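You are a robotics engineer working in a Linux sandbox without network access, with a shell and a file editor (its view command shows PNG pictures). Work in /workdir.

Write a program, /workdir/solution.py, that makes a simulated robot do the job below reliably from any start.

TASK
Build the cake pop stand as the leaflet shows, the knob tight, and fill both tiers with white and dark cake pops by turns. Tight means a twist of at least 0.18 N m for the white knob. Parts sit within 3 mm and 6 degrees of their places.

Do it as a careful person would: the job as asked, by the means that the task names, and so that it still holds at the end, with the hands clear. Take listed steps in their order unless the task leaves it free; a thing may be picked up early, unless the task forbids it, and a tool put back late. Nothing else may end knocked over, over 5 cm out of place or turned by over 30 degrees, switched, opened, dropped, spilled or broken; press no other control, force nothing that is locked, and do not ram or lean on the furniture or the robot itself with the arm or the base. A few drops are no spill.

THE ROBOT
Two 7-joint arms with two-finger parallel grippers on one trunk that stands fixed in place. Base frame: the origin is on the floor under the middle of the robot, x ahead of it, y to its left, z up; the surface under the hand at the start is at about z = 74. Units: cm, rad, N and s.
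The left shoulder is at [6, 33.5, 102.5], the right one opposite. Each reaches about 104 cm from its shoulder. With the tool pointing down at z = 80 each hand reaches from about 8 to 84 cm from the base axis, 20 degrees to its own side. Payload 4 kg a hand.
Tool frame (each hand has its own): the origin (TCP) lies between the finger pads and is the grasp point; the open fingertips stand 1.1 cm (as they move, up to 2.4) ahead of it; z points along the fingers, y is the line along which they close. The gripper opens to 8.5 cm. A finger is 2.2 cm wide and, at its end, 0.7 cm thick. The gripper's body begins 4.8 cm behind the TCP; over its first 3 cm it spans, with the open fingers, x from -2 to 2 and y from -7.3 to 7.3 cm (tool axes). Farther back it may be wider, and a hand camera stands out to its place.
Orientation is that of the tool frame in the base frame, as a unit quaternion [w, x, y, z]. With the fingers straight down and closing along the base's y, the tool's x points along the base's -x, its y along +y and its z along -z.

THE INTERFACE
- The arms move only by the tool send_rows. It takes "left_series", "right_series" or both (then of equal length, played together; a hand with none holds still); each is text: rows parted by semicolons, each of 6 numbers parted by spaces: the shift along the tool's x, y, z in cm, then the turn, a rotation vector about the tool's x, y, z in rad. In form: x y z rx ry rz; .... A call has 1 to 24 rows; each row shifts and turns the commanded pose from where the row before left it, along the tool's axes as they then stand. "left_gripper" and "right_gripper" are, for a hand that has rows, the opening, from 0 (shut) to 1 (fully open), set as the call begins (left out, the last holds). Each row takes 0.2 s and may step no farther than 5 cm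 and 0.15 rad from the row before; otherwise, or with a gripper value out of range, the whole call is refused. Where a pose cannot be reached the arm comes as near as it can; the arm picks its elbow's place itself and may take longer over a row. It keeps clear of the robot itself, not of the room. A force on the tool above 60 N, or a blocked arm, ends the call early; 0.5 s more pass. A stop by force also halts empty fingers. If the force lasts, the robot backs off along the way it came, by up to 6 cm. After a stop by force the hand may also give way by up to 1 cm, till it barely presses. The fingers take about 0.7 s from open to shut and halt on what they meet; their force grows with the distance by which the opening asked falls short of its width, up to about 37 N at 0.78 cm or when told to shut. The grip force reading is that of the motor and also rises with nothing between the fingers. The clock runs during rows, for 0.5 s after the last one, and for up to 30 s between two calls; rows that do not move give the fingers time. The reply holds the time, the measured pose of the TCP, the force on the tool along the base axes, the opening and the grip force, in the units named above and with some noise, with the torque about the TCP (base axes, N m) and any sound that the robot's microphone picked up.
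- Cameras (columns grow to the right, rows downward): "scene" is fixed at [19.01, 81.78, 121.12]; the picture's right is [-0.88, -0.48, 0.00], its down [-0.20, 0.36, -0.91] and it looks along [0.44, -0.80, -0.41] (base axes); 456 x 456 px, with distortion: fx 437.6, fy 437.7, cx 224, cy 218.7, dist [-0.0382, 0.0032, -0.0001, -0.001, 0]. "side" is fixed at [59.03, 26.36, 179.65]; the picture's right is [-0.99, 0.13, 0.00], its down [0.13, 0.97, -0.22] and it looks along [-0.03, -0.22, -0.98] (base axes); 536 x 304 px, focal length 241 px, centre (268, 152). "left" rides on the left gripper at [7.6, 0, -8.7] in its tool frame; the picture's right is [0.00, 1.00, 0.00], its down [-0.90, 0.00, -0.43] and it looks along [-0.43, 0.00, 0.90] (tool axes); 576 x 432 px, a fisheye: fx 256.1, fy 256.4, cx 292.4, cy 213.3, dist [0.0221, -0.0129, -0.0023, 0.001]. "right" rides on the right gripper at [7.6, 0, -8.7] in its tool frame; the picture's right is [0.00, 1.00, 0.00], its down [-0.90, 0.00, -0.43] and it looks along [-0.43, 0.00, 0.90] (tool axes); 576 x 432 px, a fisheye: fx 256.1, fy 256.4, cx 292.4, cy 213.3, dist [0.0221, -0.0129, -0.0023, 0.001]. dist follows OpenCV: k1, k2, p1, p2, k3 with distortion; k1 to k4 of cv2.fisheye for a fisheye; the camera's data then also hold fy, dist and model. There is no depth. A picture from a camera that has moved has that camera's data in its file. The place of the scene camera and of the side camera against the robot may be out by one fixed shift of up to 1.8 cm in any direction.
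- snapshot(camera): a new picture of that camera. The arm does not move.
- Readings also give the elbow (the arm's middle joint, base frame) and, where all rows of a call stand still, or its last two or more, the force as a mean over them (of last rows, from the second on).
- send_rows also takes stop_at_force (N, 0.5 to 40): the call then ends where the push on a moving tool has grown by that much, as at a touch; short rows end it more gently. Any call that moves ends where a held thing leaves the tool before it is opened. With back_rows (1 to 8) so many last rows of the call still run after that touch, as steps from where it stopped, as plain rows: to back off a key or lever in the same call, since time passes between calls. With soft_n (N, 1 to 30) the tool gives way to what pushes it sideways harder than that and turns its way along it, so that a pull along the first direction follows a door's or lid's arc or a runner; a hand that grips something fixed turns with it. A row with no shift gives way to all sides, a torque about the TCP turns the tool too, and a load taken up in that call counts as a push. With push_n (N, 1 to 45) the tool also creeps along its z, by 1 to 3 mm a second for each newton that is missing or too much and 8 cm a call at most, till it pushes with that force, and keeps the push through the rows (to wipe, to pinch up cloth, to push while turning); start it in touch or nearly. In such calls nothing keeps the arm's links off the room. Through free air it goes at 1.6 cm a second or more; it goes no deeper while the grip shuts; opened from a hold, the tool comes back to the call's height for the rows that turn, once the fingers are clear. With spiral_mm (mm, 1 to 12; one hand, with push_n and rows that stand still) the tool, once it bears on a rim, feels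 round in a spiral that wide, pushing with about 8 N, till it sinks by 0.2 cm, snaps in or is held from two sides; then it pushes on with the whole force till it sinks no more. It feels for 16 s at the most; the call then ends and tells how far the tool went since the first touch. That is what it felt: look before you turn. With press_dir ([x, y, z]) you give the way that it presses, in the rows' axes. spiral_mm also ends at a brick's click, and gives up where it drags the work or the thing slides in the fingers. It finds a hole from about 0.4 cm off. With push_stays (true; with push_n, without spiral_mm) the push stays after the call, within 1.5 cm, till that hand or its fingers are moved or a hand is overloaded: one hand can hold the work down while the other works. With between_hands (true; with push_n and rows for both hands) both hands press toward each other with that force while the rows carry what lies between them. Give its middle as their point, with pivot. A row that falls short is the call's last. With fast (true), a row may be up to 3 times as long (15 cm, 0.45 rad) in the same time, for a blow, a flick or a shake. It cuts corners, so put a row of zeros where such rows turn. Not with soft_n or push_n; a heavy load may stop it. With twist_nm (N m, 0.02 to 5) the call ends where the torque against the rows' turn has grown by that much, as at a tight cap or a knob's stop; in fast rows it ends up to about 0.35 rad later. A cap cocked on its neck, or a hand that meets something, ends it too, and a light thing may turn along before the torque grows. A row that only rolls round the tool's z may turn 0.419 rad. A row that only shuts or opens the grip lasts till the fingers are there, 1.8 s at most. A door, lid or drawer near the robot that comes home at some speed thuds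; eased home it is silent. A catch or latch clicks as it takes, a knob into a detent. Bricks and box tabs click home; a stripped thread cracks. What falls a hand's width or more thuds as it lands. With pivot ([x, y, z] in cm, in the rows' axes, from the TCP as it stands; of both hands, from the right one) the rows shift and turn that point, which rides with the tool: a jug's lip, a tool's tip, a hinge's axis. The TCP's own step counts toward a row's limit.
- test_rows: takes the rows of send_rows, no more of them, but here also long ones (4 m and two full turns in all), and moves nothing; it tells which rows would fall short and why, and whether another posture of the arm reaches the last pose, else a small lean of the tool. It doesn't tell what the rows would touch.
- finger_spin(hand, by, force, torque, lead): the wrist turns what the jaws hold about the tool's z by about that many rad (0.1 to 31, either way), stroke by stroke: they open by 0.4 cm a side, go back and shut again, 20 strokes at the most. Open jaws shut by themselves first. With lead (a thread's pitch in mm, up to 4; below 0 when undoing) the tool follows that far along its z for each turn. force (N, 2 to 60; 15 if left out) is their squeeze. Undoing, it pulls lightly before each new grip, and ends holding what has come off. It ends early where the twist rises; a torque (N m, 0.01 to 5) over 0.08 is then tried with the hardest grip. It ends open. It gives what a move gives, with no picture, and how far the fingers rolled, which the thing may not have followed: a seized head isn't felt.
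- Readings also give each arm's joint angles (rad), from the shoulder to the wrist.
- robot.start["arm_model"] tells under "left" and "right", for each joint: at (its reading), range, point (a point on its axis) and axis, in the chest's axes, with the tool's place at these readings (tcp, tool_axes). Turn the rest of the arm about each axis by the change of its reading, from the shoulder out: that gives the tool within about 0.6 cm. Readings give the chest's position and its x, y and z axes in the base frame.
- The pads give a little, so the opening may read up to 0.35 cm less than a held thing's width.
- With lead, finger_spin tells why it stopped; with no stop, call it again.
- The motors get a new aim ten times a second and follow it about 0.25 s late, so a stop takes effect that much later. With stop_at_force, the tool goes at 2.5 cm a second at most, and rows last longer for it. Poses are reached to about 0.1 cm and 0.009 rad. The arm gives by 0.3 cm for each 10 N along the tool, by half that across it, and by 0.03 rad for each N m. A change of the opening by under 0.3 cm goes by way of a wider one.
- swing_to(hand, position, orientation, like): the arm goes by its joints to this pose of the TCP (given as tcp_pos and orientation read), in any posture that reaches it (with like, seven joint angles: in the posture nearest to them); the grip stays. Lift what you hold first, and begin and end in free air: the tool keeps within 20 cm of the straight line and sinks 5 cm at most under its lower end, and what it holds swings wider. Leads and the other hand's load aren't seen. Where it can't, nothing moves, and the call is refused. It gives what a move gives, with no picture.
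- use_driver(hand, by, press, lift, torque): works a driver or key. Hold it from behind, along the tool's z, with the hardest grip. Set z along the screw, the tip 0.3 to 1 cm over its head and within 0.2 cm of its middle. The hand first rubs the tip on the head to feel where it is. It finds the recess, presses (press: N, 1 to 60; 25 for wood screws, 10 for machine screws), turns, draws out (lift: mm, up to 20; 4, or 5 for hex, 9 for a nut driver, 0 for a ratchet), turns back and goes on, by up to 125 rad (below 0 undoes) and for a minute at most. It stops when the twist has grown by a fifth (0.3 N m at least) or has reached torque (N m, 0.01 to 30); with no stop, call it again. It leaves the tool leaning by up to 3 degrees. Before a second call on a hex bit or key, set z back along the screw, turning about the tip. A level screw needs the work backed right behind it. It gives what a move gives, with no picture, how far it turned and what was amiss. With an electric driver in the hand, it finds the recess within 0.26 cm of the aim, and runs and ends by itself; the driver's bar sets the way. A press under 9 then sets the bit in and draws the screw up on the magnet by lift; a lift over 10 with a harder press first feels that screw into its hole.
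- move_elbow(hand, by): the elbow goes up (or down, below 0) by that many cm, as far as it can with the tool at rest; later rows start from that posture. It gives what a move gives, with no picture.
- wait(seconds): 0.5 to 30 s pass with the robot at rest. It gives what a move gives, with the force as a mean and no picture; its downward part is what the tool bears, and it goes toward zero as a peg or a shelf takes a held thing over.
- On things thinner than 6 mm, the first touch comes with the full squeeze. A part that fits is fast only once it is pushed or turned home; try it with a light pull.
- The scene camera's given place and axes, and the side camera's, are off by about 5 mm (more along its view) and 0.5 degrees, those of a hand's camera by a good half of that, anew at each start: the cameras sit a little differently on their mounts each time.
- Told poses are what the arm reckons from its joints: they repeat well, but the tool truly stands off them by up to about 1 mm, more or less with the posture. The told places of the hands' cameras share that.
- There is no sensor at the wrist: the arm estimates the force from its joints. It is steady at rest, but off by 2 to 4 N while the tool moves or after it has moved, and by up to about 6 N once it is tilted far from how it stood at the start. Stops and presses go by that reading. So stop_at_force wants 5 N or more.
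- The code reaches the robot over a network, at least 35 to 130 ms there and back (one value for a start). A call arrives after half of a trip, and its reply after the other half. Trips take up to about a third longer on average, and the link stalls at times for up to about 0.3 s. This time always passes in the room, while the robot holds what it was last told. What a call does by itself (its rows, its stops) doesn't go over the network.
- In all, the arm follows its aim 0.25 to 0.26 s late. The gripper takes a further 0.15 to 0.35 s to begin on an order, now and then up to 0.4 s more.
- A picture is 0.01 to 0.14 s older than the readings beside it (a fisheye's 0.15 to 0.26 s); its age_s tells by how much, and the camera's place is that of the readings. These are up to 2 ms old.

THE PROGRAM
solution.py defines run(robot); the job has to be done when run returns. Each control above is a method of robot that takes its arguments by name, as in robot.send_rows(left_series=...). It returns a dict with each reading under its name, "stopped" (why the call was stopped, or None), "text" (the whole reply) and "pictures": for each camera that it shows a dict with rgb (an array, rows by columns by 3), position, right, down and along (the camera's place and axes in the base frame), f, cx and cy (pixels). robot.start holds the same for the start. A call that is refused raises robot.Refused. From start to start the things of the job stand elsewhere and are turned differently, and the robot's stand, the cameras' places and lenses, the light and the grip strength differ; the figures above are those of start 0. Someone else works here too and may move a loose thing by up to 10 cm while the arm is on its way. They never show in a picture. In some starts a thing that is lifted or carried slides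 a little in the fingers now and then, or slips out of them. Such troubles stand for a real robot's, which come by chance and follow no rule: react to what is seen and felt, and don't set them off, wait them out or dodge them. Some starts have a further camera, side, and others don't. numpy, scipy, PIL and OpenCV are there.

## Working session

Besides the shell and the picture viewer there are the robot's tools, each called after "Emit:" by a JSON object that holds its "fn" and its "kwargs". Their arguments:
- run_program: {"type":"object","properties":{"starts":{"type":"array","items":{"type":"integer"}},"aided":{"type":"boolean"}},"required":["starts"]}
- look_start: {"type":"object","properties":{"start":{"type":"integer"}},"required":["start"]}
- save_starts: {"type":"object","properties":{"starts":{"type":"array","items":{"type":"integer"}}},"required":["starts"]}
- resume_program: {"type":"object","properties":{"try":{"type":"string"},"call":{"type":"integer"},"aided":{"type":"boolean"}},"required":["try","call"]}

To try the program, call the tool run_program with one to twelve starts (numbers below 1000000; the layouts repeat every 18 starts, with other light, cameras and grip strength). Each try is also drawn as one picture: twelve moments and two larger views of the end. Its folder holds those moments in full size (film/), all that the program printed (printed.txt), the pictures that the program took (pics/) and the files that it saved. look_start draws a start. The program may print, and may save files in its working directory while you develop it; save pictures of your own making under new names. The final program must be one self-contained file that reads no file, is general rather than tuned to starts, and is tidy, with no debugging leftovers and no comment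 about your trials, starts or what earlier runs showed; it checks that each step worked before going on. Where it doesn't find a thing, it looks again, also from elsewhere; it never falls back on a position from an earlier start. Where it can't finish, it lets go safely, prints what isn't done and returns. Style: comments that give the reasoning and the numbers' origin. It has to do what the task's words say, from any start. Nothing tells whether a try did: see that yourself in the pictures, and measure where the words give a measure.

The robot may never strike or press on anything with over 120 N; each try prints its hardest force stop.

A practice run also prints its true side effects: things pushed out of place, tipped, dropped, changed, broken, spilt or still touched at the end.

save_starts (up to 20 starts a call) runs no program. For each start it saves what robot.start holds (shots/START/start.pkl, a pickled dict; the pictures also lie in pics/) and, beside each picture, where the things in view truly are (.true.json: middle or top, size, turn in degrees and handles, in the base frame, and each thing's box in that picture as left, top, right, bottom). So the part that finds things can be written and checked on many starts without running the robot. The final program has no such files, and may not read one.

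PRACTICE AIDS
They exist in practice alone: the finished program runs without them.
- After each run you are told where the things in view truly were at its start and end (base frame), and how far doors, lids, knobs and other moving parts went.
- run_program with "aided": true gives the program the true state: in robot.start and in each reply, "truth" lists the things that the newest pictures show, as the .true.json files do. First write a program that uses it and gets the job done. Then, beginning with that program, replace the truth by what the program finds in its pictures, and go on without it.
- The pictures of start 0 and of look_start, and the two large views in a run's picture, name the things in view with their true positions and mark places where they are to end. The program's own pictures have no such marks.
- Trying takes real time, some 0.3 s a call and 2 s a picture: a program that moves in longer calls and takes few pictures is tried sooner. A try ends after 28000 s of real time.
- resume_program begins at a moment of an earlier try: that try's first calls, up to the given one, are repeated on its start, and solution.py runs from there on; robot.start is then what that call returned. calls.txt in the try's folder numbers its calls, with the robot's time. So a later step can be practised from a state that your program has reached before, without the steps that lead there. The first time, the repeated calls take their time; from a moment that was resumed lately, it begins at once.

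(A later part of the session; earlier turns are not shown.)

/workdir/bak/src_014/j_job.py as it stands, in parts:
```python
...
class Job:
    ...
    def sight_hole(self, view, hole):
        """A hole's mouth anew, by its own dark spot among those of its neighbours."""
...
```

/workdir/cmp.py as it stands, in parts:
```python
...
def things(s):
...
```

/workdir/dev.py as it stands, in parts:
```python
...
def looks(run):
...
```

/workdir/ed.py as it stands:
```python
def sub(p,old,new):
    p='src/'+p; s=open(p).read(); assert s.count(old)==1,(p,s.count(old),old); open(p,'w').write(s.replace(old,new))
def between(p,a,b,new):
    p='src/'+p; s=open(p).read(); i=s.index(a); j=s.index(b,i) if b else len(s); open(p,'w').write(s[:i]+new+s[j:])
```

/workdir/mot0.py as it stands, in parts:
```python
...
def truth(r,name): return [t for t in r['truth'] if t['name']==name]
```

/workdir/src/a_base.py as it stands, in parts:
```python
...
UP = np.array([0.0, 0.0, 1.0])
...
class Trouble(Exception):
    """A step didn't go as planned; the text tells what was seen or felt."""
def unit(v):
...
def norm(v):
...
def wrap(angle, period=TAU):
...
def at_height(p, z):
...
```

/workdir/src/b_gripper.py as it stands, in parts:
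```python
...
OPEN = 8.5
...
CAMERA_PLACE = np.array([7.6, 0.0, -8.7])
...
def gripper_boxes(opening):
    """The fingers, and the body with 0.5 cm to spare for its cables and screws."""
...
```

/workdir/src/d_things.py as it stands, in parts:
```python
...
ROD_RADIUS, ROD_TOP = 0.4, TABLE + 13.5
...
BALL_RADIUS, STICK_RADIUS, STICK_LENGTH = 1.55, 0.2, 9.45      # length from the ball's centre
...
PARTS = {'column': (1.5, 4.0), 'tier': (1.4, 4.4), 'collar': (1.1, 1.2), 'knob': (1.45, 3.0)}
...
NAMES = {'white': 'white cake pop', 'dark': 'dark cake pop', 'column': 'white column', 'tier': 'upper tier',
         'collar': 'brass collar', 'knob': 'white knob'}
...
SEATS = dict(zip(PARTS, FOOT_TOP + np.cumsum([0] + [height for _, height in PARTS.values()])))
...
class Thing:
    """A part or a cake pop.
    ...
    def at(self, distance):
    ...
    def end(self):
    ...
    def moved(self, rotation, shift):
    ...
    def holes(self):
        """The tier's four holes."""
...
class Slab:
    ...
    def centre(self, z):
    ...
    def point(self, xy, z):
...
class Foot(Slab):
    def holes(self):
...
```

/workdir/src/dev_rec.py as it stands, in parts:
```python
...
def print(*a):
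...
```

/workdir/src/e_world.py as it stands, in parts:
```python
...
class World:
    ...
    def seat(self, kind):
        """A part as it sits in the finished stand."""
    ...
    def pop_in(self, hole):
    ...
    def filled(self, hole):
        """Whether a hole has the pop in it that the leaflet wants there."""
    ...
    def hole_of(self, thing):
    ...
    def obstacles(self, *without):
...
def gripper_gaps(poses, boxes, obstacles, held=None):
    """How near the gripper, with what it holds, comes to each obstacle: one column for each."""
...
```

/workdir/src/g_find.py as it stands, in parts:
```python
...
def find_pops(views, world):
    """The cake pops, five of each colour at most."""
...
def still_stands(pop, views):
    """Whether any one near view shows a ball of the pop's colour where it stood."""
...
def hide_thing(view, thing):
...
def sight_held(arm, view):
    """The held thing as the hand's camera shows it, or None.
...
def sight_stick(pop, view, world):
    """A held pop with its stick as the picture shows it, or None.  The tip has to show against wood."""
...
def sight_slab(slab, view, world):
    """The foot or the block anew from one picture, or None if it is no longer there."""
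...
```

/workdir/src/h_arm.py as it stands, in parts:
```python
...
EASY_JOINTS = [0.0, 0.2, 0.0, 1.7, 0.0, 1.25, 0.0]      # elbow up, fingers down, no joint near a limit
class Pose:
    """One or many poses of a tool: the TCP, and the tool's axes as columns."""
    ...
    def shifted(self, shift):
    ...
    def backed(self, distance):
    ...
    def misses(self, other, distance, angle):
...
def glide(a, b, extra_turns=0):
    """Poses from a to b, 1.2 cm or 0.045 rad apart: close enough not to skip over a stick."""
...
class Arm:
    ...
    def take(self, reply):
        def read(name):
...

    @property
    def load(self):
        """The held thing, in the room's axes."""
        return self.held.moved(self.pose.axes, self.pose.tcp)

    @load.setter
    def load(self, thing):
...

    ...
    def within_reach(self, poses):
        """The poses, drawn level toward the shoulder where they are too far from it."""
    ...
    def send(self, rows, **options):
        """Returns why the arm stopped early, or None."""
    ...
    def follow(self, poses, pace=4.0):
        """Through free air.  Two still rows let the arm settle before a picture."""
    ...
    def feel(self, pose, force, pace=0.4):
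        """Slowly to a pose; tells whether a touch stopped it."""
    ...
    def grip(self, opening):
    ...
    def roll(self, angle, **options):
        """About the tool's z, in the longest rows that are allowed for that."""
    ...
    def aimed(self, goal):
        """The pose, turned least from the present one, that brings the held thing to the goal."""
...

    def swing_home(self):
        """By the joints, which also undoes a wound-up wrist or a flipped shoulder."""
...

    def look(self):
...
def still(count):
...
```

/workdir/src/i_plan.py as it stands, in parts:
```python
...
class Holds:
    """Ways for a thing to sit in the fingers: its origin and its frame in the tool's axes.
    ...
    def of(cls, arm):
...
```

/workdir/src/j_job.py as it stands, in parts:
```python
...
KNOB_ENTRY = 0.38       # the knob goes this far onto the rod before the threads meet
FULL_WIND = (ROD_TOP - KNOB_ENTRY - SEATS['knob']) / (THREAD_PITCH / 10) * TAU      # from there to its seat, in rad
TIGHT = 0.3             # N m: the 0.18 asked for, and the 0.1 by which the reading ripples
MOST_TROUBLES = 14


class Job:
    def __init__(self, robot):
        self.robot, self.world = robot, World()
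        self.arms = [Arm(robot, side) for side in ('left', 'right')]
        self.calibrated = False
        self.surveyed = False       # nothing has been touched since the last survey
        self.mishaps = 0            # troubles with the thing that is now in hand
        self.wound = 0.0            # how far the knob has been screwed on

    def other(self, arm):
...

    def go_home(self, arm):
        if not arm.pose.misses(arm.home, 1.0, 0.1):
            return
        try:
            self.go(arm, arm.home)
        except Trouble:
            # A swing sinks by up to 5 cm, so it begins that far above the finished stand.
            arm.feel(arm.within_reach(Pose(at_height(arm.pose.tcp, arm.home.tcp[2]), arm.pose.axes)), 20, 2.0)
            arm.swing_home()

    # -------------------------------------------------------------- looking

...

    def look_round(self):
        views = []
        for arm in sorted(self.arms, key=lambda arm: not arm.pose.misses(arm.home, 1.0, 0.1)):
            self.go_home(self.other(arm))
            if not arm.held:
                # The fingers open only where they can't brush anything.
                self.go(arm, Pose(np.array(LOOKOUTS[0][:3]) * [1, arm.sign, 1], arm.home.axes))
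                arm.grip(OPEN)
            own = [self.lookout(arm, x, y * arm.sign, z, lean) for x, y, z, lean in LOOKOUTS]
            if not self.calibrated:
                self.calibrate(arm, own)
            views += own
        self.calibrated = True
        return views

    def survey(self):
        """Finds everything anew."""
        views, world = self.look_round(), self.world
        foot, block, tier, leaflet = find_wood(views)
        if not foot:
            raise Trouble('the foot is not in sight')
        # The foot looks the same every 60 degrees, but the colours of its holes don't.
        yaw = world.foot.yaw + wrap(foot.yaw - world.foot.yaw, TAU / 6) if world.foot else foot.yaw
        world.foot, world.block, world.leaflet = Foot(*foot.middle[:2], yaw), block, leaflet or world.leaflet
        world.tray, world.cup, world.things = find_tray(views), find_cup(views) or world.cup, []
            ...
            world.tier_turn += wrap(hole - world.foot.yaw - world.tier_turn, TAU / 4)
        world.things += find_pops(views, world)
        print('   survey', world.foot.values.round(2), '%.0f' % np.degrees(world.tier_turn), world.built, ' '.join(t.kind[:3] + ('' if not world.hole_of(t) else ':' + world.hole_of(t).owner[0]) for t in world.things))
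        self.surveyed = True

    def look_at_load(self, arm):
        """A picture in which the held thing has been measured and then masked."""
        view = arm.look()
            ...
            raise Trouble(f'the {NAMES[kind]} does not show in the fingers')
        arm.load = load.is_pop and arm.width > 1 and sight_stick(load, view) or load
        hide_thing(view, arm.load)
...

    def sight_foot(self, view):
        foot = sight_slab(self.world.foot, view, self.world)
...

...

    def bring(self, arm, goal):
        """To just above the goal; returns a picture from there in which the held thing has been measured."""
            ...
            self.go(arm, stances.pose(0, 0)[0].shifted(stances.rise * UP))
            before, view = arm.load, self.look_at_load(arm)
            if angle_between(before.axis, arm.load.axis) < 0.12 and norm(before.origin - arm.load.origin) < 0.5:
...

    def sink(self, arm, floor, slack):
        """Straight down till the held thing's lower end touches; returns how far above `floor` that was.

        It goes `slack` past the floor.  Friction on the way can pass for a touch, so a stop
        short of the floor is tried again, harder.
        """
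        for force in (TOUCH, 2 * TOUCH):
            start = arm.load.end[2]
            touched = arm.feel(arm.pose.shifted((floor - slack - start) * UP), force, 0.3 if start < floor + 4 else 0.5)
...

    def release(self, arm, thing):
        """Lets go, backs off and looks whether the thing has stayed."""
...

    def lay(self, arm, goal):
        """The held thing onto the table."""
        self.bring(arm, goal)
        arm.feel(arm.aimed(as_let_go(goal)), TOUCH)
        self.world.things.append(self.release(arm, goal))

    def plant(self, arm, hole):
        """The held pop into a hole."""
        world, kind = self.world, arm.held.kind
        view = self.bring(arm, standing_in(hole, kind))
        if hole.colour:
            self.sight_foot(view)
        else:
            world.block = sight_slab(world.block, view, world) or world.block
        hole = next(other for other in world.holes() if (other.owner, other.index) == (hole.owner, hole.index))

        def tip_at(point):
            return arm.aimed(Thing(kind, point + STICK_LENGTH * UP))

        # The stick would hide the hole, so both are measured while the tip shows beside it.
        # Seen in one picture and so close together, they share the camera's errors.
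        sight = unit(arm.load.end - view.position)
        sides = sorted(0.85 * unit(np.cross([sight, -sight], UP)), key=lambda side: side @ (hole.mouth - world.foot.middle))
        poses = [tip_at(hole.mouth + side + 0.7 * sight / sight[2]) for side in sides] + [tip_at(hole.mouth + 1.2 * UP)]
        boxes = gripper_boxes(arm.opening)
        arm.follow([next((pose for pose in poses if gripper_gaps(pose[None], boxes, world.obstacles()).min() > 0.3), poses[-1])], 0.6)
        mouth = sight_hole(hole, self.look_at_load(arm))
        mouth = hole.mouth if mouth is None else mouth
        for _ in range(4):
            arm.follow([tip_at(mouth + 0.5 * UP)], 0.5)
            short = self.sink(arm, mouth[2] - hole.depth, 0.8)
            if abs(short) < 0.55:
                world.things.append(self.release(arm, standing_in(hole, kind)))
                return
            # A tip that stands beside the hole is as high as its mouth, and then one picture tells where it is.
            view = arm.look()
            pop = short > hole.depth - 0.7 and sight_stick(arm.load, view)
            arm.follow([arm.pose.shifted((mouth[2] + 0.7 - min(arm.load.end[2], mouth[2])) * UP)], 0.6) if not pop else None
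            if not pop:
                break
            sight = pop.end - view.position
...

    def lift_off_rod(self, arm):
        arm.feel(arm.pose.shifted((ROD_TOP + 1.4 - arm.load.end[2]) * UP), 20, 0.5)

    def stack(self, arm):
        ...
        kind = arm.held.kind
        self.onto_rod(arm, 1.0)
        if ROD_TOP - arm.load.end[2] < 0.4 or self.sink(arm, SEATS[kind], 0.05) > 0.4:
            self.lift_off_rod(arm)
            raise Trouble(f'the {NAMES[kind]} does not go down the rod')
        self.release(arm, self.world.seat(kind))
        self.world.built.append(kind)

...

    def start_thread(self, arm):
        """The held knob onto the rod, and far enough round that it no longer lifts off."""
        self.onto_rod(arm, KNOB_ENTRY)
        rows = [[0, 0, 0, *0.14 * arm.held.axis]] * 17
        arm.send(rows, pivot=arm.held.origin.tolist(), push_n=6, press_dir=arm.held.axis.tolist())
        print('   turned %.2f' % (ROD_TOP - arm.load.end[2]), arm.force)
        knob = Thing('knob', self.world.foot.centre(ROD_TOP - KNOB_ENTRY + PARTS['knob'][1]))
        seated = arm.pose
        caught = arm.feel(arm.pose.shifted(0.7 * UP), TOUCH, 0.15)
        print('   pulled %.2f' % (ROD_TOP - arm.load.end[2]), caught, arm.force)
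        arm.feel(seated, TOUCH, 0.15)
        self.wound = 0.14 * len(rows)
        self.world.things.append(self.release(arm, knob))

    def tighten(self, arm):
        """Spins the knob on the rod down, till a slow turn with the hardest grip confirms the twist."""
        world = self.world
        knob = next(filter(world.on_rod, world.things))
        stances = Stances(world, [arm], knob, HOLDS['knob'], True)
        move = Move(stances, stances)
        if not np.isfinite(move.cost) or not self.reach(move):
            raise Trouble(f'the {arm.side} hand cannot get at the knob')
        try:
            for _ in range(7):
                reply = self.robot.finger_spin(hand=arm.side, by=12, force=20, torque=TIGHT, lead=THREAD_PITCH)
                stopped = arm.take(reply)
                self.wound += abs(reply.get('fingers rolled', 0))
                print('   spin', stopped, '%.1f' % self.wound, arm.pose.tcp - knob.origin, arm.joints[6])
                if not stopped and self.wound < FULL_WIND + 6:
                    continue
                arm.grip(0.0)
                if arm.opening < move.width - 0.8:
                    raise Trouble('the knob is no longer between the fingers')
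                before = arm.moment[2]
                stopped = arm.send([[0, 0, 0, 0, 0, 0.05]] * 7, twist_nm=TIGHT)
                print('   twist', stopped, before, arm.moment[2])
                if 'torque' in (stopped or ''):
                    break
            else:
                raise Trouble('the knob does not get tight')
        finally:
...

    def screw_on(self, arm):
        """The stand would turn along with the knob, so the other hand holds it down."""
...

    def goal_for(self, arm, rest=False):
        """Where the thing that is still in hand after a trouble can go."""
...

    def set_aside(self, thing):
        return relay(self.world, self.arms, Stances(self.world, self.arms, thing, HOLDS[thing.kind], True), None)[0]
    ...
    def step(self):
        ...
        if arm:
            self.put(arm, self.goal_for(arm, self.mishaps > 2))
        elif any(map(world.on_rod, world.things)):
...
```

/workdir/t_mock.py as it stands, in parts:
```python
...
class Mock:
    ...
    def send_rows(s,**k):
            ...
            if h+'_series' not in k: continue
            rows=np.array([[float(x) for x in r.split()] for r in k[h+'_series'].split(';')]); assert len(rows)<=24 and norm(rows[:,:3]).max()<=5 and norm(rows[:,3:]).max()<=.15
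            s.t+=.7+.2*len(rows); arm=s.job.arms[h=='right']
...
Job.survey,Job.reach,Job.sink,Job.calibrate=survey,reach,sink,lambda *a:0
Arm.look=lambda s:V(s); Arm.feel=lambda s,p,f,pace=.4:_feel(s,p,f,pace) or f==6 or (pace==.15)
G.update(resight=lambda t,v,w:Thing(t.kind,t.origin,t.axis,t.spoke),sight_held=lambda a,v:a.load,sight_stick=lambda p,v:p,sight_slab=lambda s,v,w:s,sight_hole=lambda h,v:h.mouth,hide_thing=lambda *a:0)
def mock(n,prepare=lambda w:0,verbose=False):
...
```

```bash
cd /workdir; python3 - <<'E'
from ed import *
J='j_job.py'
between(J,"TIGHT = 0.3","\n\nclass Job",'''TIGHT = 0.3             # N m: the 0.18 asked for, and the 0.1 by which the reading ripples
MOST_TROUBLES = 14
MOST_MISHAPS = 3        # with one thing in hand; then it is put down, to be taken anew
''')
between(J,"    def go_home(self, arm):","    # -------------------------------------------------------------- looking",'''    def go_home(self, arm):
        if arm.pose.misses(arm.home, 1.0, 0.1):
            try:
                self.go(arm, arm.home)
            except Trouble:
                # A swing sinks by up to 5 cm, so it begins that far above the finished stand.
                arm.feel(arm.within_reach(Pose(at_height(arm.pose.tcp, arm.home.tcp[2]), arm.pose.axes)), 20, 2.0)
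        if arm.pose.misses(arm.home, 1.0, 0.1) or abs(arm.joints - EASY_JOINTS).max() > 1.5:
            arm.swing_home()

''')
between(J,"    def look_round(self):","    def survey(self):",'''    def look_round(self):
        views, foot = [], self.world.foot
        for arm in sorted(self.arms, key=lambda arm: not arm.pose.misses(arm.home, 1.0, 0.1)):
            self.go_home(self.other(arm))
            if not arm.held:
                # The fingers open only where they can't brush anything.
                self.go_home(arm)
                arm.grip(OPEN)
            places = [(x, y * arm.sign, z, lean) for x, y, z, lean in LOOKOUTS]
            if 'knob' in self.world.built:
                # The pops on the stand hide each other, except from nearly straight above.
                places += [(foot.middle[0] - CAMERA_PLACE[0] + dx, foot.middle[1] + 4 * arm.sign, 104, 0) for dx in (4, -4)]
            own = [self.lookout(arm, *place) for place in places]
            if not self.calibrated:
                self.calibrate(arm, own)
            views += own
        self.calibrated = True
        return views

''')
sub(J,"""        yaw = world.foot.yaw + wrap(foot.yaw""","""        planted = [(hole.owner, hole.index) for hole in world.holes() if world.filled(hole)] if world.foot else []
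        yaw = world.foot.yaw + wrap(foot.yaw""")
sub(J,"""        # The foot looks the same every 60 degrees, but the colours of its holes don't.
        planted = [(hole.owner, hole.index) for hole in world.holes() if world.filled(hole)] if world.foot else []
""","""        planted = [(hole.owner, hole.index) for hole in world.holes() if world.filled(hole)] if world.foot else []
        # The foot looks the same every 60 degrees, but the colours of its holes don't.
""")
sub(J,"""        world.things += find_pops(views, world)
""","""        world.things += find_pops(views, world)
        hidden = [standing_in(hole, hole.colour) for hole in world.holes()
                  if (hole.owner, hole.index) in planted and not world.pop_in(hole)]
        print('   hidden', [(pop.origin, still_stands(pop, views)) for pop in hidden])
        world.things += [pop for pop in hidden if still_stands(pop, views)]
""")
between(J,"        arm.load = load.is_pop and arm.width > 1","    def sight_foot",'''        pop = sight_stick(load, view, self.world) if load.is_pop and arm.width > 1 else None
        if needs_stick and not pop:
            self.mishaps = MOST_MISHAPS
            raise Trouble(f'the stick of the {NAMES[load.kind]} does not show where it should')
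        arm.load = pop or load
        hide_thing(view, arm.load)
        return view

''')
sub(J,"def look_at_load(self, arm):","def look_at_load(self, arm, needs_stick=False):")
between(J,"    def sink(self, arm, floor, slack):","    def release(",'''    def sink(self, arm, floor, slack):
        """Straight down, to `slack` past the floor at most; returns how far above the floor the held thing ends."""
        drop = arm.load.end[2] - floor + slack
        touched = arm.feel(arm.pose.shifted(-drop * UP), TOUCH, max(drop / 20, 0.2))
        print('   sink %.2f' % (arm.load.end[2] - floor), touched, arm.force)
        return arm.load.end[2] - floor

''')
between(J,"    def lay(self, arm, goal):","    def lift_off_rod",'''    def lay(self, arm, goal):
        """The held thing onto the table.  It comes down slowly from high enough for a stick that hangs."""
        self.go(arm, self.stance(arm, goal).shifted(STICK_LENGTH * UP))
        arm.load = sight_held(arm, arm.look()) or arm.load
        place = arm.aimed(as_let_go(goal))
        if not arm.feel(place.shifted(1.5 * UP), TOUCH, 0.5):
            arm.feel(place, TOUCH, 0.25)
        self.world.things.append(self.release(arm, goal))

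    def sight_mouth(self, arm, hole, touching):
        """Measures the held stick and a hole; returns the hole's mouth.

        The stick would hide the hole, so its tip goes beside it.  Seen in one picture and so
        close together, the two share the camera's errors.  What remains is the tip's distance
        from the camera, and that is known too once the tip touches the wood.
        """
        world, boxes = self.world, gripper_boxes(arm.opening)
        sight = unit(arm.load.end - arm.camera)
        sides = sorted(0.9 * unit(np.cross([sight, -sight], UP)), key=lambda side: side @ (hole.mouth - world.foot.middle))
        for side in sides:
            beside = arm.tip_at(hole.mouth + side + 0.7 * (UP if touching else sight / sight[2]))
            if gripper_gaps(glide(beside, beside.shifted(-0.7 * touching * UP)), boxes, world.obstacles()).min() > 0.25:
                break
        else:
            beside, touching = arm.tip_at(hole.mouth + 1.2 * UP), False
        arm.follow([beside], 0.6)
        touching = touching and arm.feel(beside.shifted(-1.4 * UP), 7, 0.12)
        view = self.look_at_load(arm, True)
        if touching:
            sight = arm.load.end - view.position
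            print('   touch', (sight * (hole.mouth[2] - arm.load.end[2]) / sight[2]).round(2))
            arm.load = arm.load.moved(np.eye(3), sight * (hole.mouth[2] - arm.load.end[2]) / sight[2])
            arm.follow([arm.pose.shifted(0.7 * UP)], 0.5)
        mouth = sight_hole(hole, view)
        return hole.mouth if mouth is None else mouth

    def plant(self, arm, hole):
        """The held pop into a hole."""
        world, kind = self.world, arm.held.kind
        view = self.bring(arm, standing_in(hole, kind))
        if hole.colour:
            self.sight_foot(view)
        else:
            world.block = sight_slab(world.block, view, world) or world.block
        hole = next(other for other in world.holes() if (other.owner, other.index) == (hole.owner, hole.index))
        for attempt in range(4):
            mouth = self.sight_mouth(arm, hole, attempt > 0)
            arm.follow([arm.tip_at(mouth + 0.5 * UP)], 0.5)
            short = self.sink(arm, mouth[2] - hole.depth, 0.9)
            if 0.55 < short < hole.depth - 0.6:
                # It is in the hole, and what stopped it was friction.
                short = self.sink(arm, mouth[2] - hole.depth, 0.9)
            if abs(short) < 0.6:
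                world.things.append(self.release(arm, standing_in(hole, kind)))
                return
            arm.follow([arm.pose.shifted((hole.depth - short + 0.8) * UP)], 0.6)
        raise Trouble(f'the stick does not go into the hole in the {hole.owner}')

    def onto_rod(self, arm, entry):
        """The held part over the rod's tip, by `entry` cm if nothing stops it."""
        kind = arm.held.kind

        def at_depth(depth):
            return arm.aimed(self.world.seat(kind).moved(np.eye(3), (ROD_TOP - depth - SEATS[kind]) * UP))

        self.sight_foot(self.bring(arm, self.world.seat(kind)))
        arm.follow([at_depth(-0.8)], 0.5)
        self.sight_foot(self.look_at_load(arm))
        arm.follow([at_depth(-0.4)], 0.5)
        touched = arm.feel(at_depth(entry + 0.1), TOUCH, 0.2)
        print('   entry %.2f' % (ROD_TOP - arm.load.end[2]), touched, arm.force)
        return not touched

    def feel_round(self, arm):
        """A held part that bears on the rod's tip, or jams on it, is worked loose in a spiral."""
        r = arm.send(still(4), push_n=8, spiral_mm=4, press_dir=arm.held.axis.tolist())
        print('   spiral %.2f' % (ROD_TOP - arm.load.end[2]), r, arm.force)

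''')
between(J,"        self.onto_rod(arm, 1.0)\n","        self.release(arm, self.world.seat(kind))",'''        if not self.onto_rod(arm, 1.0) or self.sink(arm, SEATS[kind], 0.05) > 0.4:
            self.feel_round(arm)
            if self.sink(arm, SEATS[kind], 0.05) > 0.4:
                self.lift_off_rod(arm)
                raise Trouble(f'the {NAMES[kind]} does not go down the rod')
''')
between(J,"    def bring(self, arm, goal):","            before, view = arm.load",'''    def stance(self, arm, goal):
        """The best pose in which to leave the held thing at the goal."""
        stances = Stances(self.world, [arm], goal, Holds.of(arm), False)
        if not np.isfinite(stances.costs.min()):
            raise Trouble(f'the {NAMES[goal.kind]} does not fit its place as it is held')
        return stances.pose(0, 0)[0]

    def bring(self, arm, goal):
        """To just above the goal; returns a picture from there in which the held thing has been measured."""
        for _ in range(3):
            self.go(arm, self.stance(arm, goal).shifted(rise_of(goal, self.world) * UP))
''')
between(J,"    def start_thread(self, arm):","    def screw_on(",'''    def start_thread(self, arm):
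        """The held knob onto the rod, and far enough round that a light pull no longer lifts it."""
        def wind(angle, **options):
            arm.send([[0, 0, 0, *angle / 17 * arm.held.axis]] * 17, pivot=arm.held.origin.tolist(), **options)

        self.onto_rod(arm, KNOB_ENTRY)
        for _ in range(2):
            wind(FIRST_WIND, push_n=6, press_dir=arm.held.axis.tolist())
            pressed = arm.pose
            arm.feel(pressed.shifted(0.7 * UP), TOUCH, 0.15)
            print('   pulled %.2f rose %.2f' % (ROD_TOP - arm.load.end[2], arm.pose.tcp[2] - pressed.tcp[2]), arm.force)
            if arm.pose.tcp[2] < pressed.tcp[2] + 0.25:
                self.wound = FIRST_WIND
                knob = Thing('knob', self.world.foot.centre(ROD_TOP - KNOB_ENTRY + PARTS['knob'][1]))
                self.world.things.append(self.release(arm, knob))
                return
            wind(-FIRST_WIND)
            self.feel_round(arm)
        self.lift_off_rod(arm)
        raise Trouble('the knob does not catch the thread')

    def measure_twist(self, arm, opening):
        """Turns the knob on in small steps with the hardest grip, and returns the twist that this takes.

        The reading ripples with the wrist's angle, so the steps are first made with open fingers.
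        """
        def readings():
            for _ in range(8):
                arm.roll(0.08)
                yield -arm.moment @ arm.pose.ahead

        arm.grip(opening)
        arm.roll(-0.5 - arm.joints[6])
        idle, twists = list(readings()), []
        arm.roll(-0.08 * len(idle))
        arm.grip(0.0)
        if arm.opening < 2 * PARTS['knob'][0] - 0.8:
            raise Trouble('the knob is no longer between the fingers')
        for reading, base in zip(readings(), idle):
            twists.append(reading - base)
            if len(twists) > 1 and np.mean(twists[-2:]) > TIGHT:
                print('   twists', np.array(twists))
                return np.mean(twists[-2:])
        print('   twists', np.array(twists))
        return np.mean(twists[1:])

    def spin_down(self, arm, opening):
        """Spins the knob till it resists; returns the twist then."""
        for _ in range(7):
            reply = self.robot.finger_spin(hand=arm.side, by=12, force=20, torque=TIGHT, lead=THREAD_PITCH)
            stopped = arm.take(reply)
            self.wound += abs(reply.get('fingers rolled', 0))
            print('   spin', stopped, '%.1f' % self.wound, arm.joints[6])
            if stopped or self.wound > FULL_WIND + 6:
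                twist = self.measure_twist(arm, opening)
                # A knob that runs free takes about 0.05 N m.
                if twist > 0.12:
                    return twist
        raise Trouble('the knob does not get tight')

    def tighten(self, arm):
        """Screws the knob on the rod down to its seat."""
        world = self.world
        knob = next(filter(world.on_rod, world.things))
        stances = Stances(world, [arm], knob, HOLDS['knob'], True)
        move = Move(stances, stances)
        if not np.isfinite(move.cost) or not self.reach(move):
            raise Trouble(f'the {arm.side} hand cannot get at the knob')
        opening = move.width + move.spare
        try:
            if self.spin_down(arm, opening) < TIGHT and self.wound > FULL_WIND - 10:
                # A weak grip slips at little over 0.2 N m, but each further stroke takes the knob on a bit.
                for _ in range(5):
                    arm.grip(opening)
                    arm.roll(-1.0 - arm.joints[6])
                    arm.grip(0.0)
                    arm.roll(2.0, twist_nm=1.5 * TIGHT)
                print(f'The knob takes a twist of {self.measure_twist(arm, opening):.2f} N m.')
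        finally:
            arm.grip(opening)
            arm.follow([arm.pose.backed(5.0)], 1.0)
            arm.roll(-arm.joints[6])
        if self.wound < FULL_WIND - 10:
            raise Trouble('the knob binds before it is down')
        world.things.remove(knob)
        world.built.append('knob')

''')
sub(J,"""FULL_WIND =""","""FIRST_WIND = 2.35       # rad: what the wrist can turn in one go from the middle of its range
FULL_WIND =""")
sub(J,"""        self.surveyed = False
        self.hold_foot(helper)
""","""        self.surveyed = False
        self.go_home(arm)
        self.hold_foot(helper)
""")
between(J,"    def goal_for(self, arm, rest=False):","    def set_aside",'''    def goal_for(self, arm, rest):
        """Where the thing that is still in hand after a trouble can go: its place, or else the table."""
        def easiest(goals):
            costs = [Stances(self.world, [arm], goal, Holds.of(arm), False).costs.min() for goal in goals]
            return goals[np.argmin(costs)] if np.isfinite(min(costs, default=np.inf)) else None

        kind, places = arm.held.kind, [place for place in rests(self.world, arm.load) if not self.world.hole_of(place)]
        goal = easiest([goal for goal in self.wanted() if goal.kind == kind and arm.width > 1 and not rest]) or easiest(places)
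        # A stick that is held too steeply to lie gives way once its tip is on the table.
        for pitch in np.radians([30, 42, 54]):
            if not goal and arm.held.is_pop and arm.width > 1:
                arm.held, self.mishaps = Thing(kind, arm.held.origin, [np.sin(pitch), 0, np.cos(pitch)]), MOST_MISHAPS
                goal = easiest(places)
        if not goal:
            raise Trouble(f'there is no place for the {NAMES[kind]}')
        return goal

''')
sub(J,"self.goal_for(arm, self.mishaps > 2)","self.goal_for(arm, self.mishaps >= MOST_MISHAPS)")
sub('h_arm.py',"""    def swing_home(self):""",'''    def tip_at(self, point):
        """The pose that holds a pop plumb with its tip at a point."""
        return self.aimed(Thing(self.held.kind, point + STICK_LENGTH * UP))

    def swing_home(self):''')
sub('h_arm.py',"""    @property
    def load(self):""","""    @property
    def camera(self):
        return self.pose.tcp + self.pose.axes @ CAMERA_PLACE

    @property
    def load(self):""")
E
sed -i 's/sight_stick=lambda p,v:p/sight_stick=lambda p,v,w:p/; s/norm(rows\[:,3:\]).max()<=.15/norm(rows[:,3:5]).max()<=.15 and abs(rows[:,5]).max()<=.419/; s/h+._joint angles.:\[0\]\*7/h+"_joint angles":EASY_JOINTS/' t_mock.py
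python3 - <<'E'
s=open('/workdir/t_mock.py').read()
s=s.replace("Arm.look=lambda s:V(s); Arm.feel=lambda s,p,f,pace=.4:_feel(s,p,f,pace) or f==6 or (pace==.15)","Arm.look=lambda s:V(s); Arm.feel=lambda s,p,f,pace=.4:pace==.15 or _feel(s,p,f,pace) or f==6\nJob.measure_twist=lambda *a:.35")
open('/workdir/t_mock.py','w').write(s)
E
cat > t_held2.py <<'E'
"""In-hand measurement from the first look's prior, against truth."""
from dev import *
import dev,builtins; P=builtins.print; out=[]
dev.__dict__['print']=lambda *a:out.append(' '.join(map(str,a)).strip())
KEY=dict(white='white cake',dark='dark cake',column='column',tier='upper tier',collar='collar',knob='knob')
def mid(t): return t.at(3.95 if t.is_pop else t.length/2)
for run in sys.argv[1:]:
  L=looks(run)
  for a,l in zip(L,L[1:]):
    if l.arm.held and l.truth and 'bring' in l.caller and not a.arm.held:
        ld=l.arm.load; T=[np.array(t['centre']) for t in l.truth if KEY[ld.kind] in t['name']]
        c=min(T,key=lambda c:norm(c-mid(ld))); v=l.view(); out.clear(); n=sight_held(l.arm,v)
        if n and n.is_pop and l.arm.width>1: n=sight_stick(n,v,l.world) or n
        P(run[-2:],l.i,(c-mid(ld))@l.arm.pose.axes,n and (c-mid(n))@l.arm.pose.axes,' / '.join(o.split('] [')[0]+o[o.rfind(']'):] for o in out))
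E
export OMP_NUM_THREADS=1; (python3 t_held2.py 015_start61 015_start62 015_start65 > /tmp/a.txt & python3 t_mock.py 0 4 6 7 8 9 14 16 | cut -c1-200; wait); cut -c1-190 /tmp/a.txt
```

```text
0 moves 14 t 816 cpu 30 ['The stand is built and filled.'] ['l st70 r-0.4 b2.0 t-0.8', 'r st40 r0.6 b0.4 t-3.0', 'r st41 r0.7 b0.4 t3.1']
4 moves 15 t 844 cpu 25 ['The stand is built and filled.'] []
6 moves 15 t 850 cpu 35 ['The stand is built and filled.'] []
7 moves 15 t 831 cpu 28 ['The stand is built and filled.'] ['l st69 r0.3 b2.0 t0.6']
8 moves 15 t 839 cpu 33 ['The stand is built and filled.'] []
9 moves 16 t 897 cpu 48 ['The stand is built and filled.'] []
14 moves 15 t 848 cpu 26 ['The stand is built and filled.'] ['l st67 r0.9 b2.0 t1.0', 'l st71 r-0.2 b2.2 t-0.3', 'r st51 r-1.0 b1.2 t-3.1', 'r st53 r-1.0 b1.3 t3.1']
16 moves 18 t 954 cpu 61 ['The stand is built and filled.'] ['l st70 r-0.1 b2.1 t-0.2', 'l st71 r-0.1 b2.2 t-0.2']
61 16 [-0.03  0.03  0.03] [0.01 0.03 0.07] held column [-0.05 -0.02  0.    0.  ] 42 0.88 -0.22
61 21 [ 0.03 -0.01  0.07] [ 0.1  -0.01 -0.11] held tier [ 0.18 -0.07  0.   -0.07] 90 0.72 -0.02
61 26 [-0.05 -0.03 -0.01] [-0.05 -0.03 -0.01] held collar [ 0. -0.  0.  0.] 16 1.00 -0.05
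61 32 [-0.12  0.01  0.02] [-0.12  0.01  0.08] held knob [-0.05 -0.02  0.   -0.  ] 29 0.61 -0.08
61 48 [-0.14  0.04 -0.03] [-0.13  0.04  0.1 ] held knob [-0.13 -0.01  0.   -0.  ] 27 0.88 -0.02
61 55 [0.19 0.03 0.07] [ 0.27  0.01 -0.28] held dark [ 0.36 -0.06  0.    0.  ] 28 0.71 -0.91 / stick 1.75 [-0.  0.] 19 1.00 0.30 turned 1.0
61 60 [0.05 0.05 0.03] [ 0.05  0.01 -0.08] held white [ 0.11  0.03 -0.    0.  ] 28 0.61 1.08 / stick 1.86 [-0.01 -0.01] 19 1.00 0.38 turned 0.7
61 65 [0.16 0.08 0.08] [0.1  0.09 0.  ] held white [0.06 0.   0.   0.  ] 29 0.93 -0.57 / stick 1.78 [-0.    0.02] 20 1.00 -0.04 turned 1.2
61 70 [0.08 0.06 0.01] [ 0.13 -0.04 -0.01] held dark [ 0.03 -0.    0.    0.  ] 28 0.96 -0.33 / stick 1.38 [-0.01  0.01] 19 0.84 0.10 turned 1.6
61 75 [ 0.01 -0.03  0.06] [ 0.07 -0.04 -0.05] held white [ 0.09  0.02 -0.    0.  ] 25 0.88 1.68 / stick 1.75 [ 0. -0.] 20 0.85 0.28 turned 1.7
61 80 [0.08 0.03 0.04] [ 0.08  0.03 -0.07] held dark [ 0.1  -0.02  0.    0.  ] 25 0.82 0.65 / stick 1.87 [ 0.01 -0.  ] 20 1.00 0.36 turned 0.2
61 85 [-0.14 -0.06  0.06] [-0.06 -0.01  0.02] held dark [-0.04  0.01 -0.    0.  ] 26 0.85 0.68 / stick 1.87 [-0.02 -0.  ] 20 0.70 0.13 turned 1.4
61 90 [ 0.    0.04 -0.02] [ 0.06 -0.03 -0.06] held white [-0.02  0.   -0.    0.  ] 27 0.74 0.51 / stick 1.82 [-0.01 -0.01] 20 0.70 0.01 turned 1.5
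61 108 [-0.09 -0.03  0.09] [-0.12  0.02  0.16] held white [-0.02  0.   -0.    0.  ] 28 0.84 0.55 / stick 1.87 [ 0.01 -0.02] 20 0.80 0.27 turned 1.3
61 113 [ 0.03 -0.02 -0.01] [ 0.03 -0.02  0.03] held dark [-0.03 -0.01  0.    0.  ] 48 0.98 0.59
62 29 [-0.03  0.05 -0.02] [-0.07  0.05  0.06] held column [-0.09  0.   -0.    0.  ] 28 0.86 0.16
62 34 [ 0.05  0.02 -0.09] [ 0.08  0.02 -0.06] held tier [-0.04 -0.03 -0.   -0.05] 70 0.85 -0.36
62 48 [ 0.1   0.02 -0.1 ] [ 0.12  0.02 -0.11] held tier [ 0.01 -0.02  0.   -0.03] 70 0.76 -0.49
62 53 [ 0.08  0.02 -0.  ] [ 0.07  0.02 -0.12] held collar [0.12 0.01 0.   0.  ] 14 1.00 -0.07
62 58 [-0.24  0.04  0.01] [-0.23  0.04  0.17] held knob [-0.16 -0.    0.   -0.  ] 28 0.81 0.19
62 65 [ 0.05 -0.02  0.04] [ 0.04 -0.01  0.02] held dark [ 0.01 -0.01  0.    0.  ] 28 0.57 -0.61 / stick 1.71 [0.02 0.  ] 20 1.00 0.34 turned 0.2
62 71 [ 0.01 -0.01  0.02] [0.01 0.04 0.03] held white [-0.02  0.01 -0.    0.  ] 26 0.81 0.89 / stick 1.74 [0.01 0.01] 20 0.80 0.20 turned 0.7
62 76 [0.06 0.04 0.01] [0.04 0.03 0.02] held white [-0.02 -0.01  0.    0.  ] 26 0.92 -0.39 / stick 1.75 [-0.01  0.  ] 20 1.00 0.12 turned 0.5
62 81 [ 0.08 -0.08  0.07] [ 0.18 -0.04  0.03] held dark [0.07 0.   0.   0.  ] 27 0.85 -0.75 / stick 1.19 [0.01 0.01] 20 0.70 0.25 turned 1.4
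62 87 [ 0.24  0.03 -0.01] [ 0.26  0.09 -0.68] held white [ 0.67 -0.03  0.    0.  ] 26 0.63 -0.81 / stick 1.53 [-0.01  0.  ] 20 0.85 0.23 turned 2.8
62 93 [-0.02  0.03  0.  ] [0.05 0.1  0.05] held dark [-0.09 -0.01  0.    0.  ] 25 0.76 -0.26 / stick 1.78 [ 0.01 -0.  ] 20 0.80 0.11 turned 1.3
62 98 [-0.05 -0.03 -0.01] [-0.   -0.   -0.02] held dark [-0. -0.  0.  0.] 28 0.89 -0.16 / stick 1.90 [-0.01 -0.  ] 20 0.75 0.04 turned 0.8
62 103 [ 0.13  0.01 -0.14] [ 0.12 -0.04 -0.12] held white [-0.  0. -0.  0.] 28 0.75 0.20 / stick 1.90 [ 0.01 -0.01] 20 0.85 -0.09 turned 0.8
62 108 [-0.05  0.03  0.04] [-0.03  0.03  0.14] held dark [-0.09 -0.04  0.    0.  ] 26 0.96 -0.48 / stick 0.31 [0.   0.01] 20 0.69 -0.17 turned 1.5
62 125 [-3.38  3.79 -1.09] [-3.38  3.79 -1.  ] held dark [-0.08 -0.01 -0.    0.  ] 29 0.74 -0.04 / stick -0.01 [ 0.01 -0.  ] 20 0.03 0.01 turned 0.4
62 140 [-3.67  3.75 -1.  ] [-3.69  3.75 -0.98] held dark [-0.02  0.01  0.    0.  ] 28 0.71 1.08 / stick -0.01 [ 0. -0.] 20 0.01 0.00 turned 0.2
65 16 [ 0.07 -0.11 -0.06] [ 0.1  -0.11 -0.03] held column [-0.05 -0.01  0.    0.  ] 41 0.85 -0.02
65 21 [0.05 0.1  0.05] [ 0.15  0.1  -0.07] held tier [ 0.12 -0.1  -0.    0.17] 92 0.69 0.08
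65 26 [0.09 0.04 0.04] [ 0.08  0.04 -0.02] held collar [ 0.06  0.02  0.   -0.  ] 16 1.00 0.10
65 32 [-0.13  0.05  0.02] [-0.11  0.05  0.11] held knob [-0.09 -0.02  0.    0.  ] 26 0.93 -0.19
```

```bash
cd /workdir && ls && wc -l src/*.py && cat build.sh
```

```text
__pycache__
bak
build.sh
cmp.py
data.py
dev.py
ed.py
kin0.py
layouts.py
lib0.py
mont.py
mot0.py
pics
prof.py
runs
seq.sh
shots
solution.py
src
start0
summ.py
survey_script.py
t_all.py
t_cal.py
t_cal2.py
t_close.py
t_close2.py
t_dbg.py
t_feat.py
t_find.py
t_find2.py
t_held.py
t_held2.py
t_k.py
t_leaf.py
t_log.py
t_mock.py
t_plan.py
t_pops.py
t_seq.py
t_show.py
t_stat.py
t_why.py
t_y.py
t_yaw.py
top.py
v
x_knob.py
x_survey.py
    73 src/a_base.py
    56 src/b_gripper.py
   234 src/c_view.py
   331 src/d_things.py
    74 src/dev_rec.py
   105 src/e_world.py
   450 src/g_find.py
   203 src/h_arm.py
   316 src/i_plan.py
   569 src/j_job.py
  2411 total
#!/bin/bash
# usage: build.sh [extra files]  -> solution.py
cat src/[a-y]_*.py "$@" > solution.py; python3 -m py_compile solution.py
```

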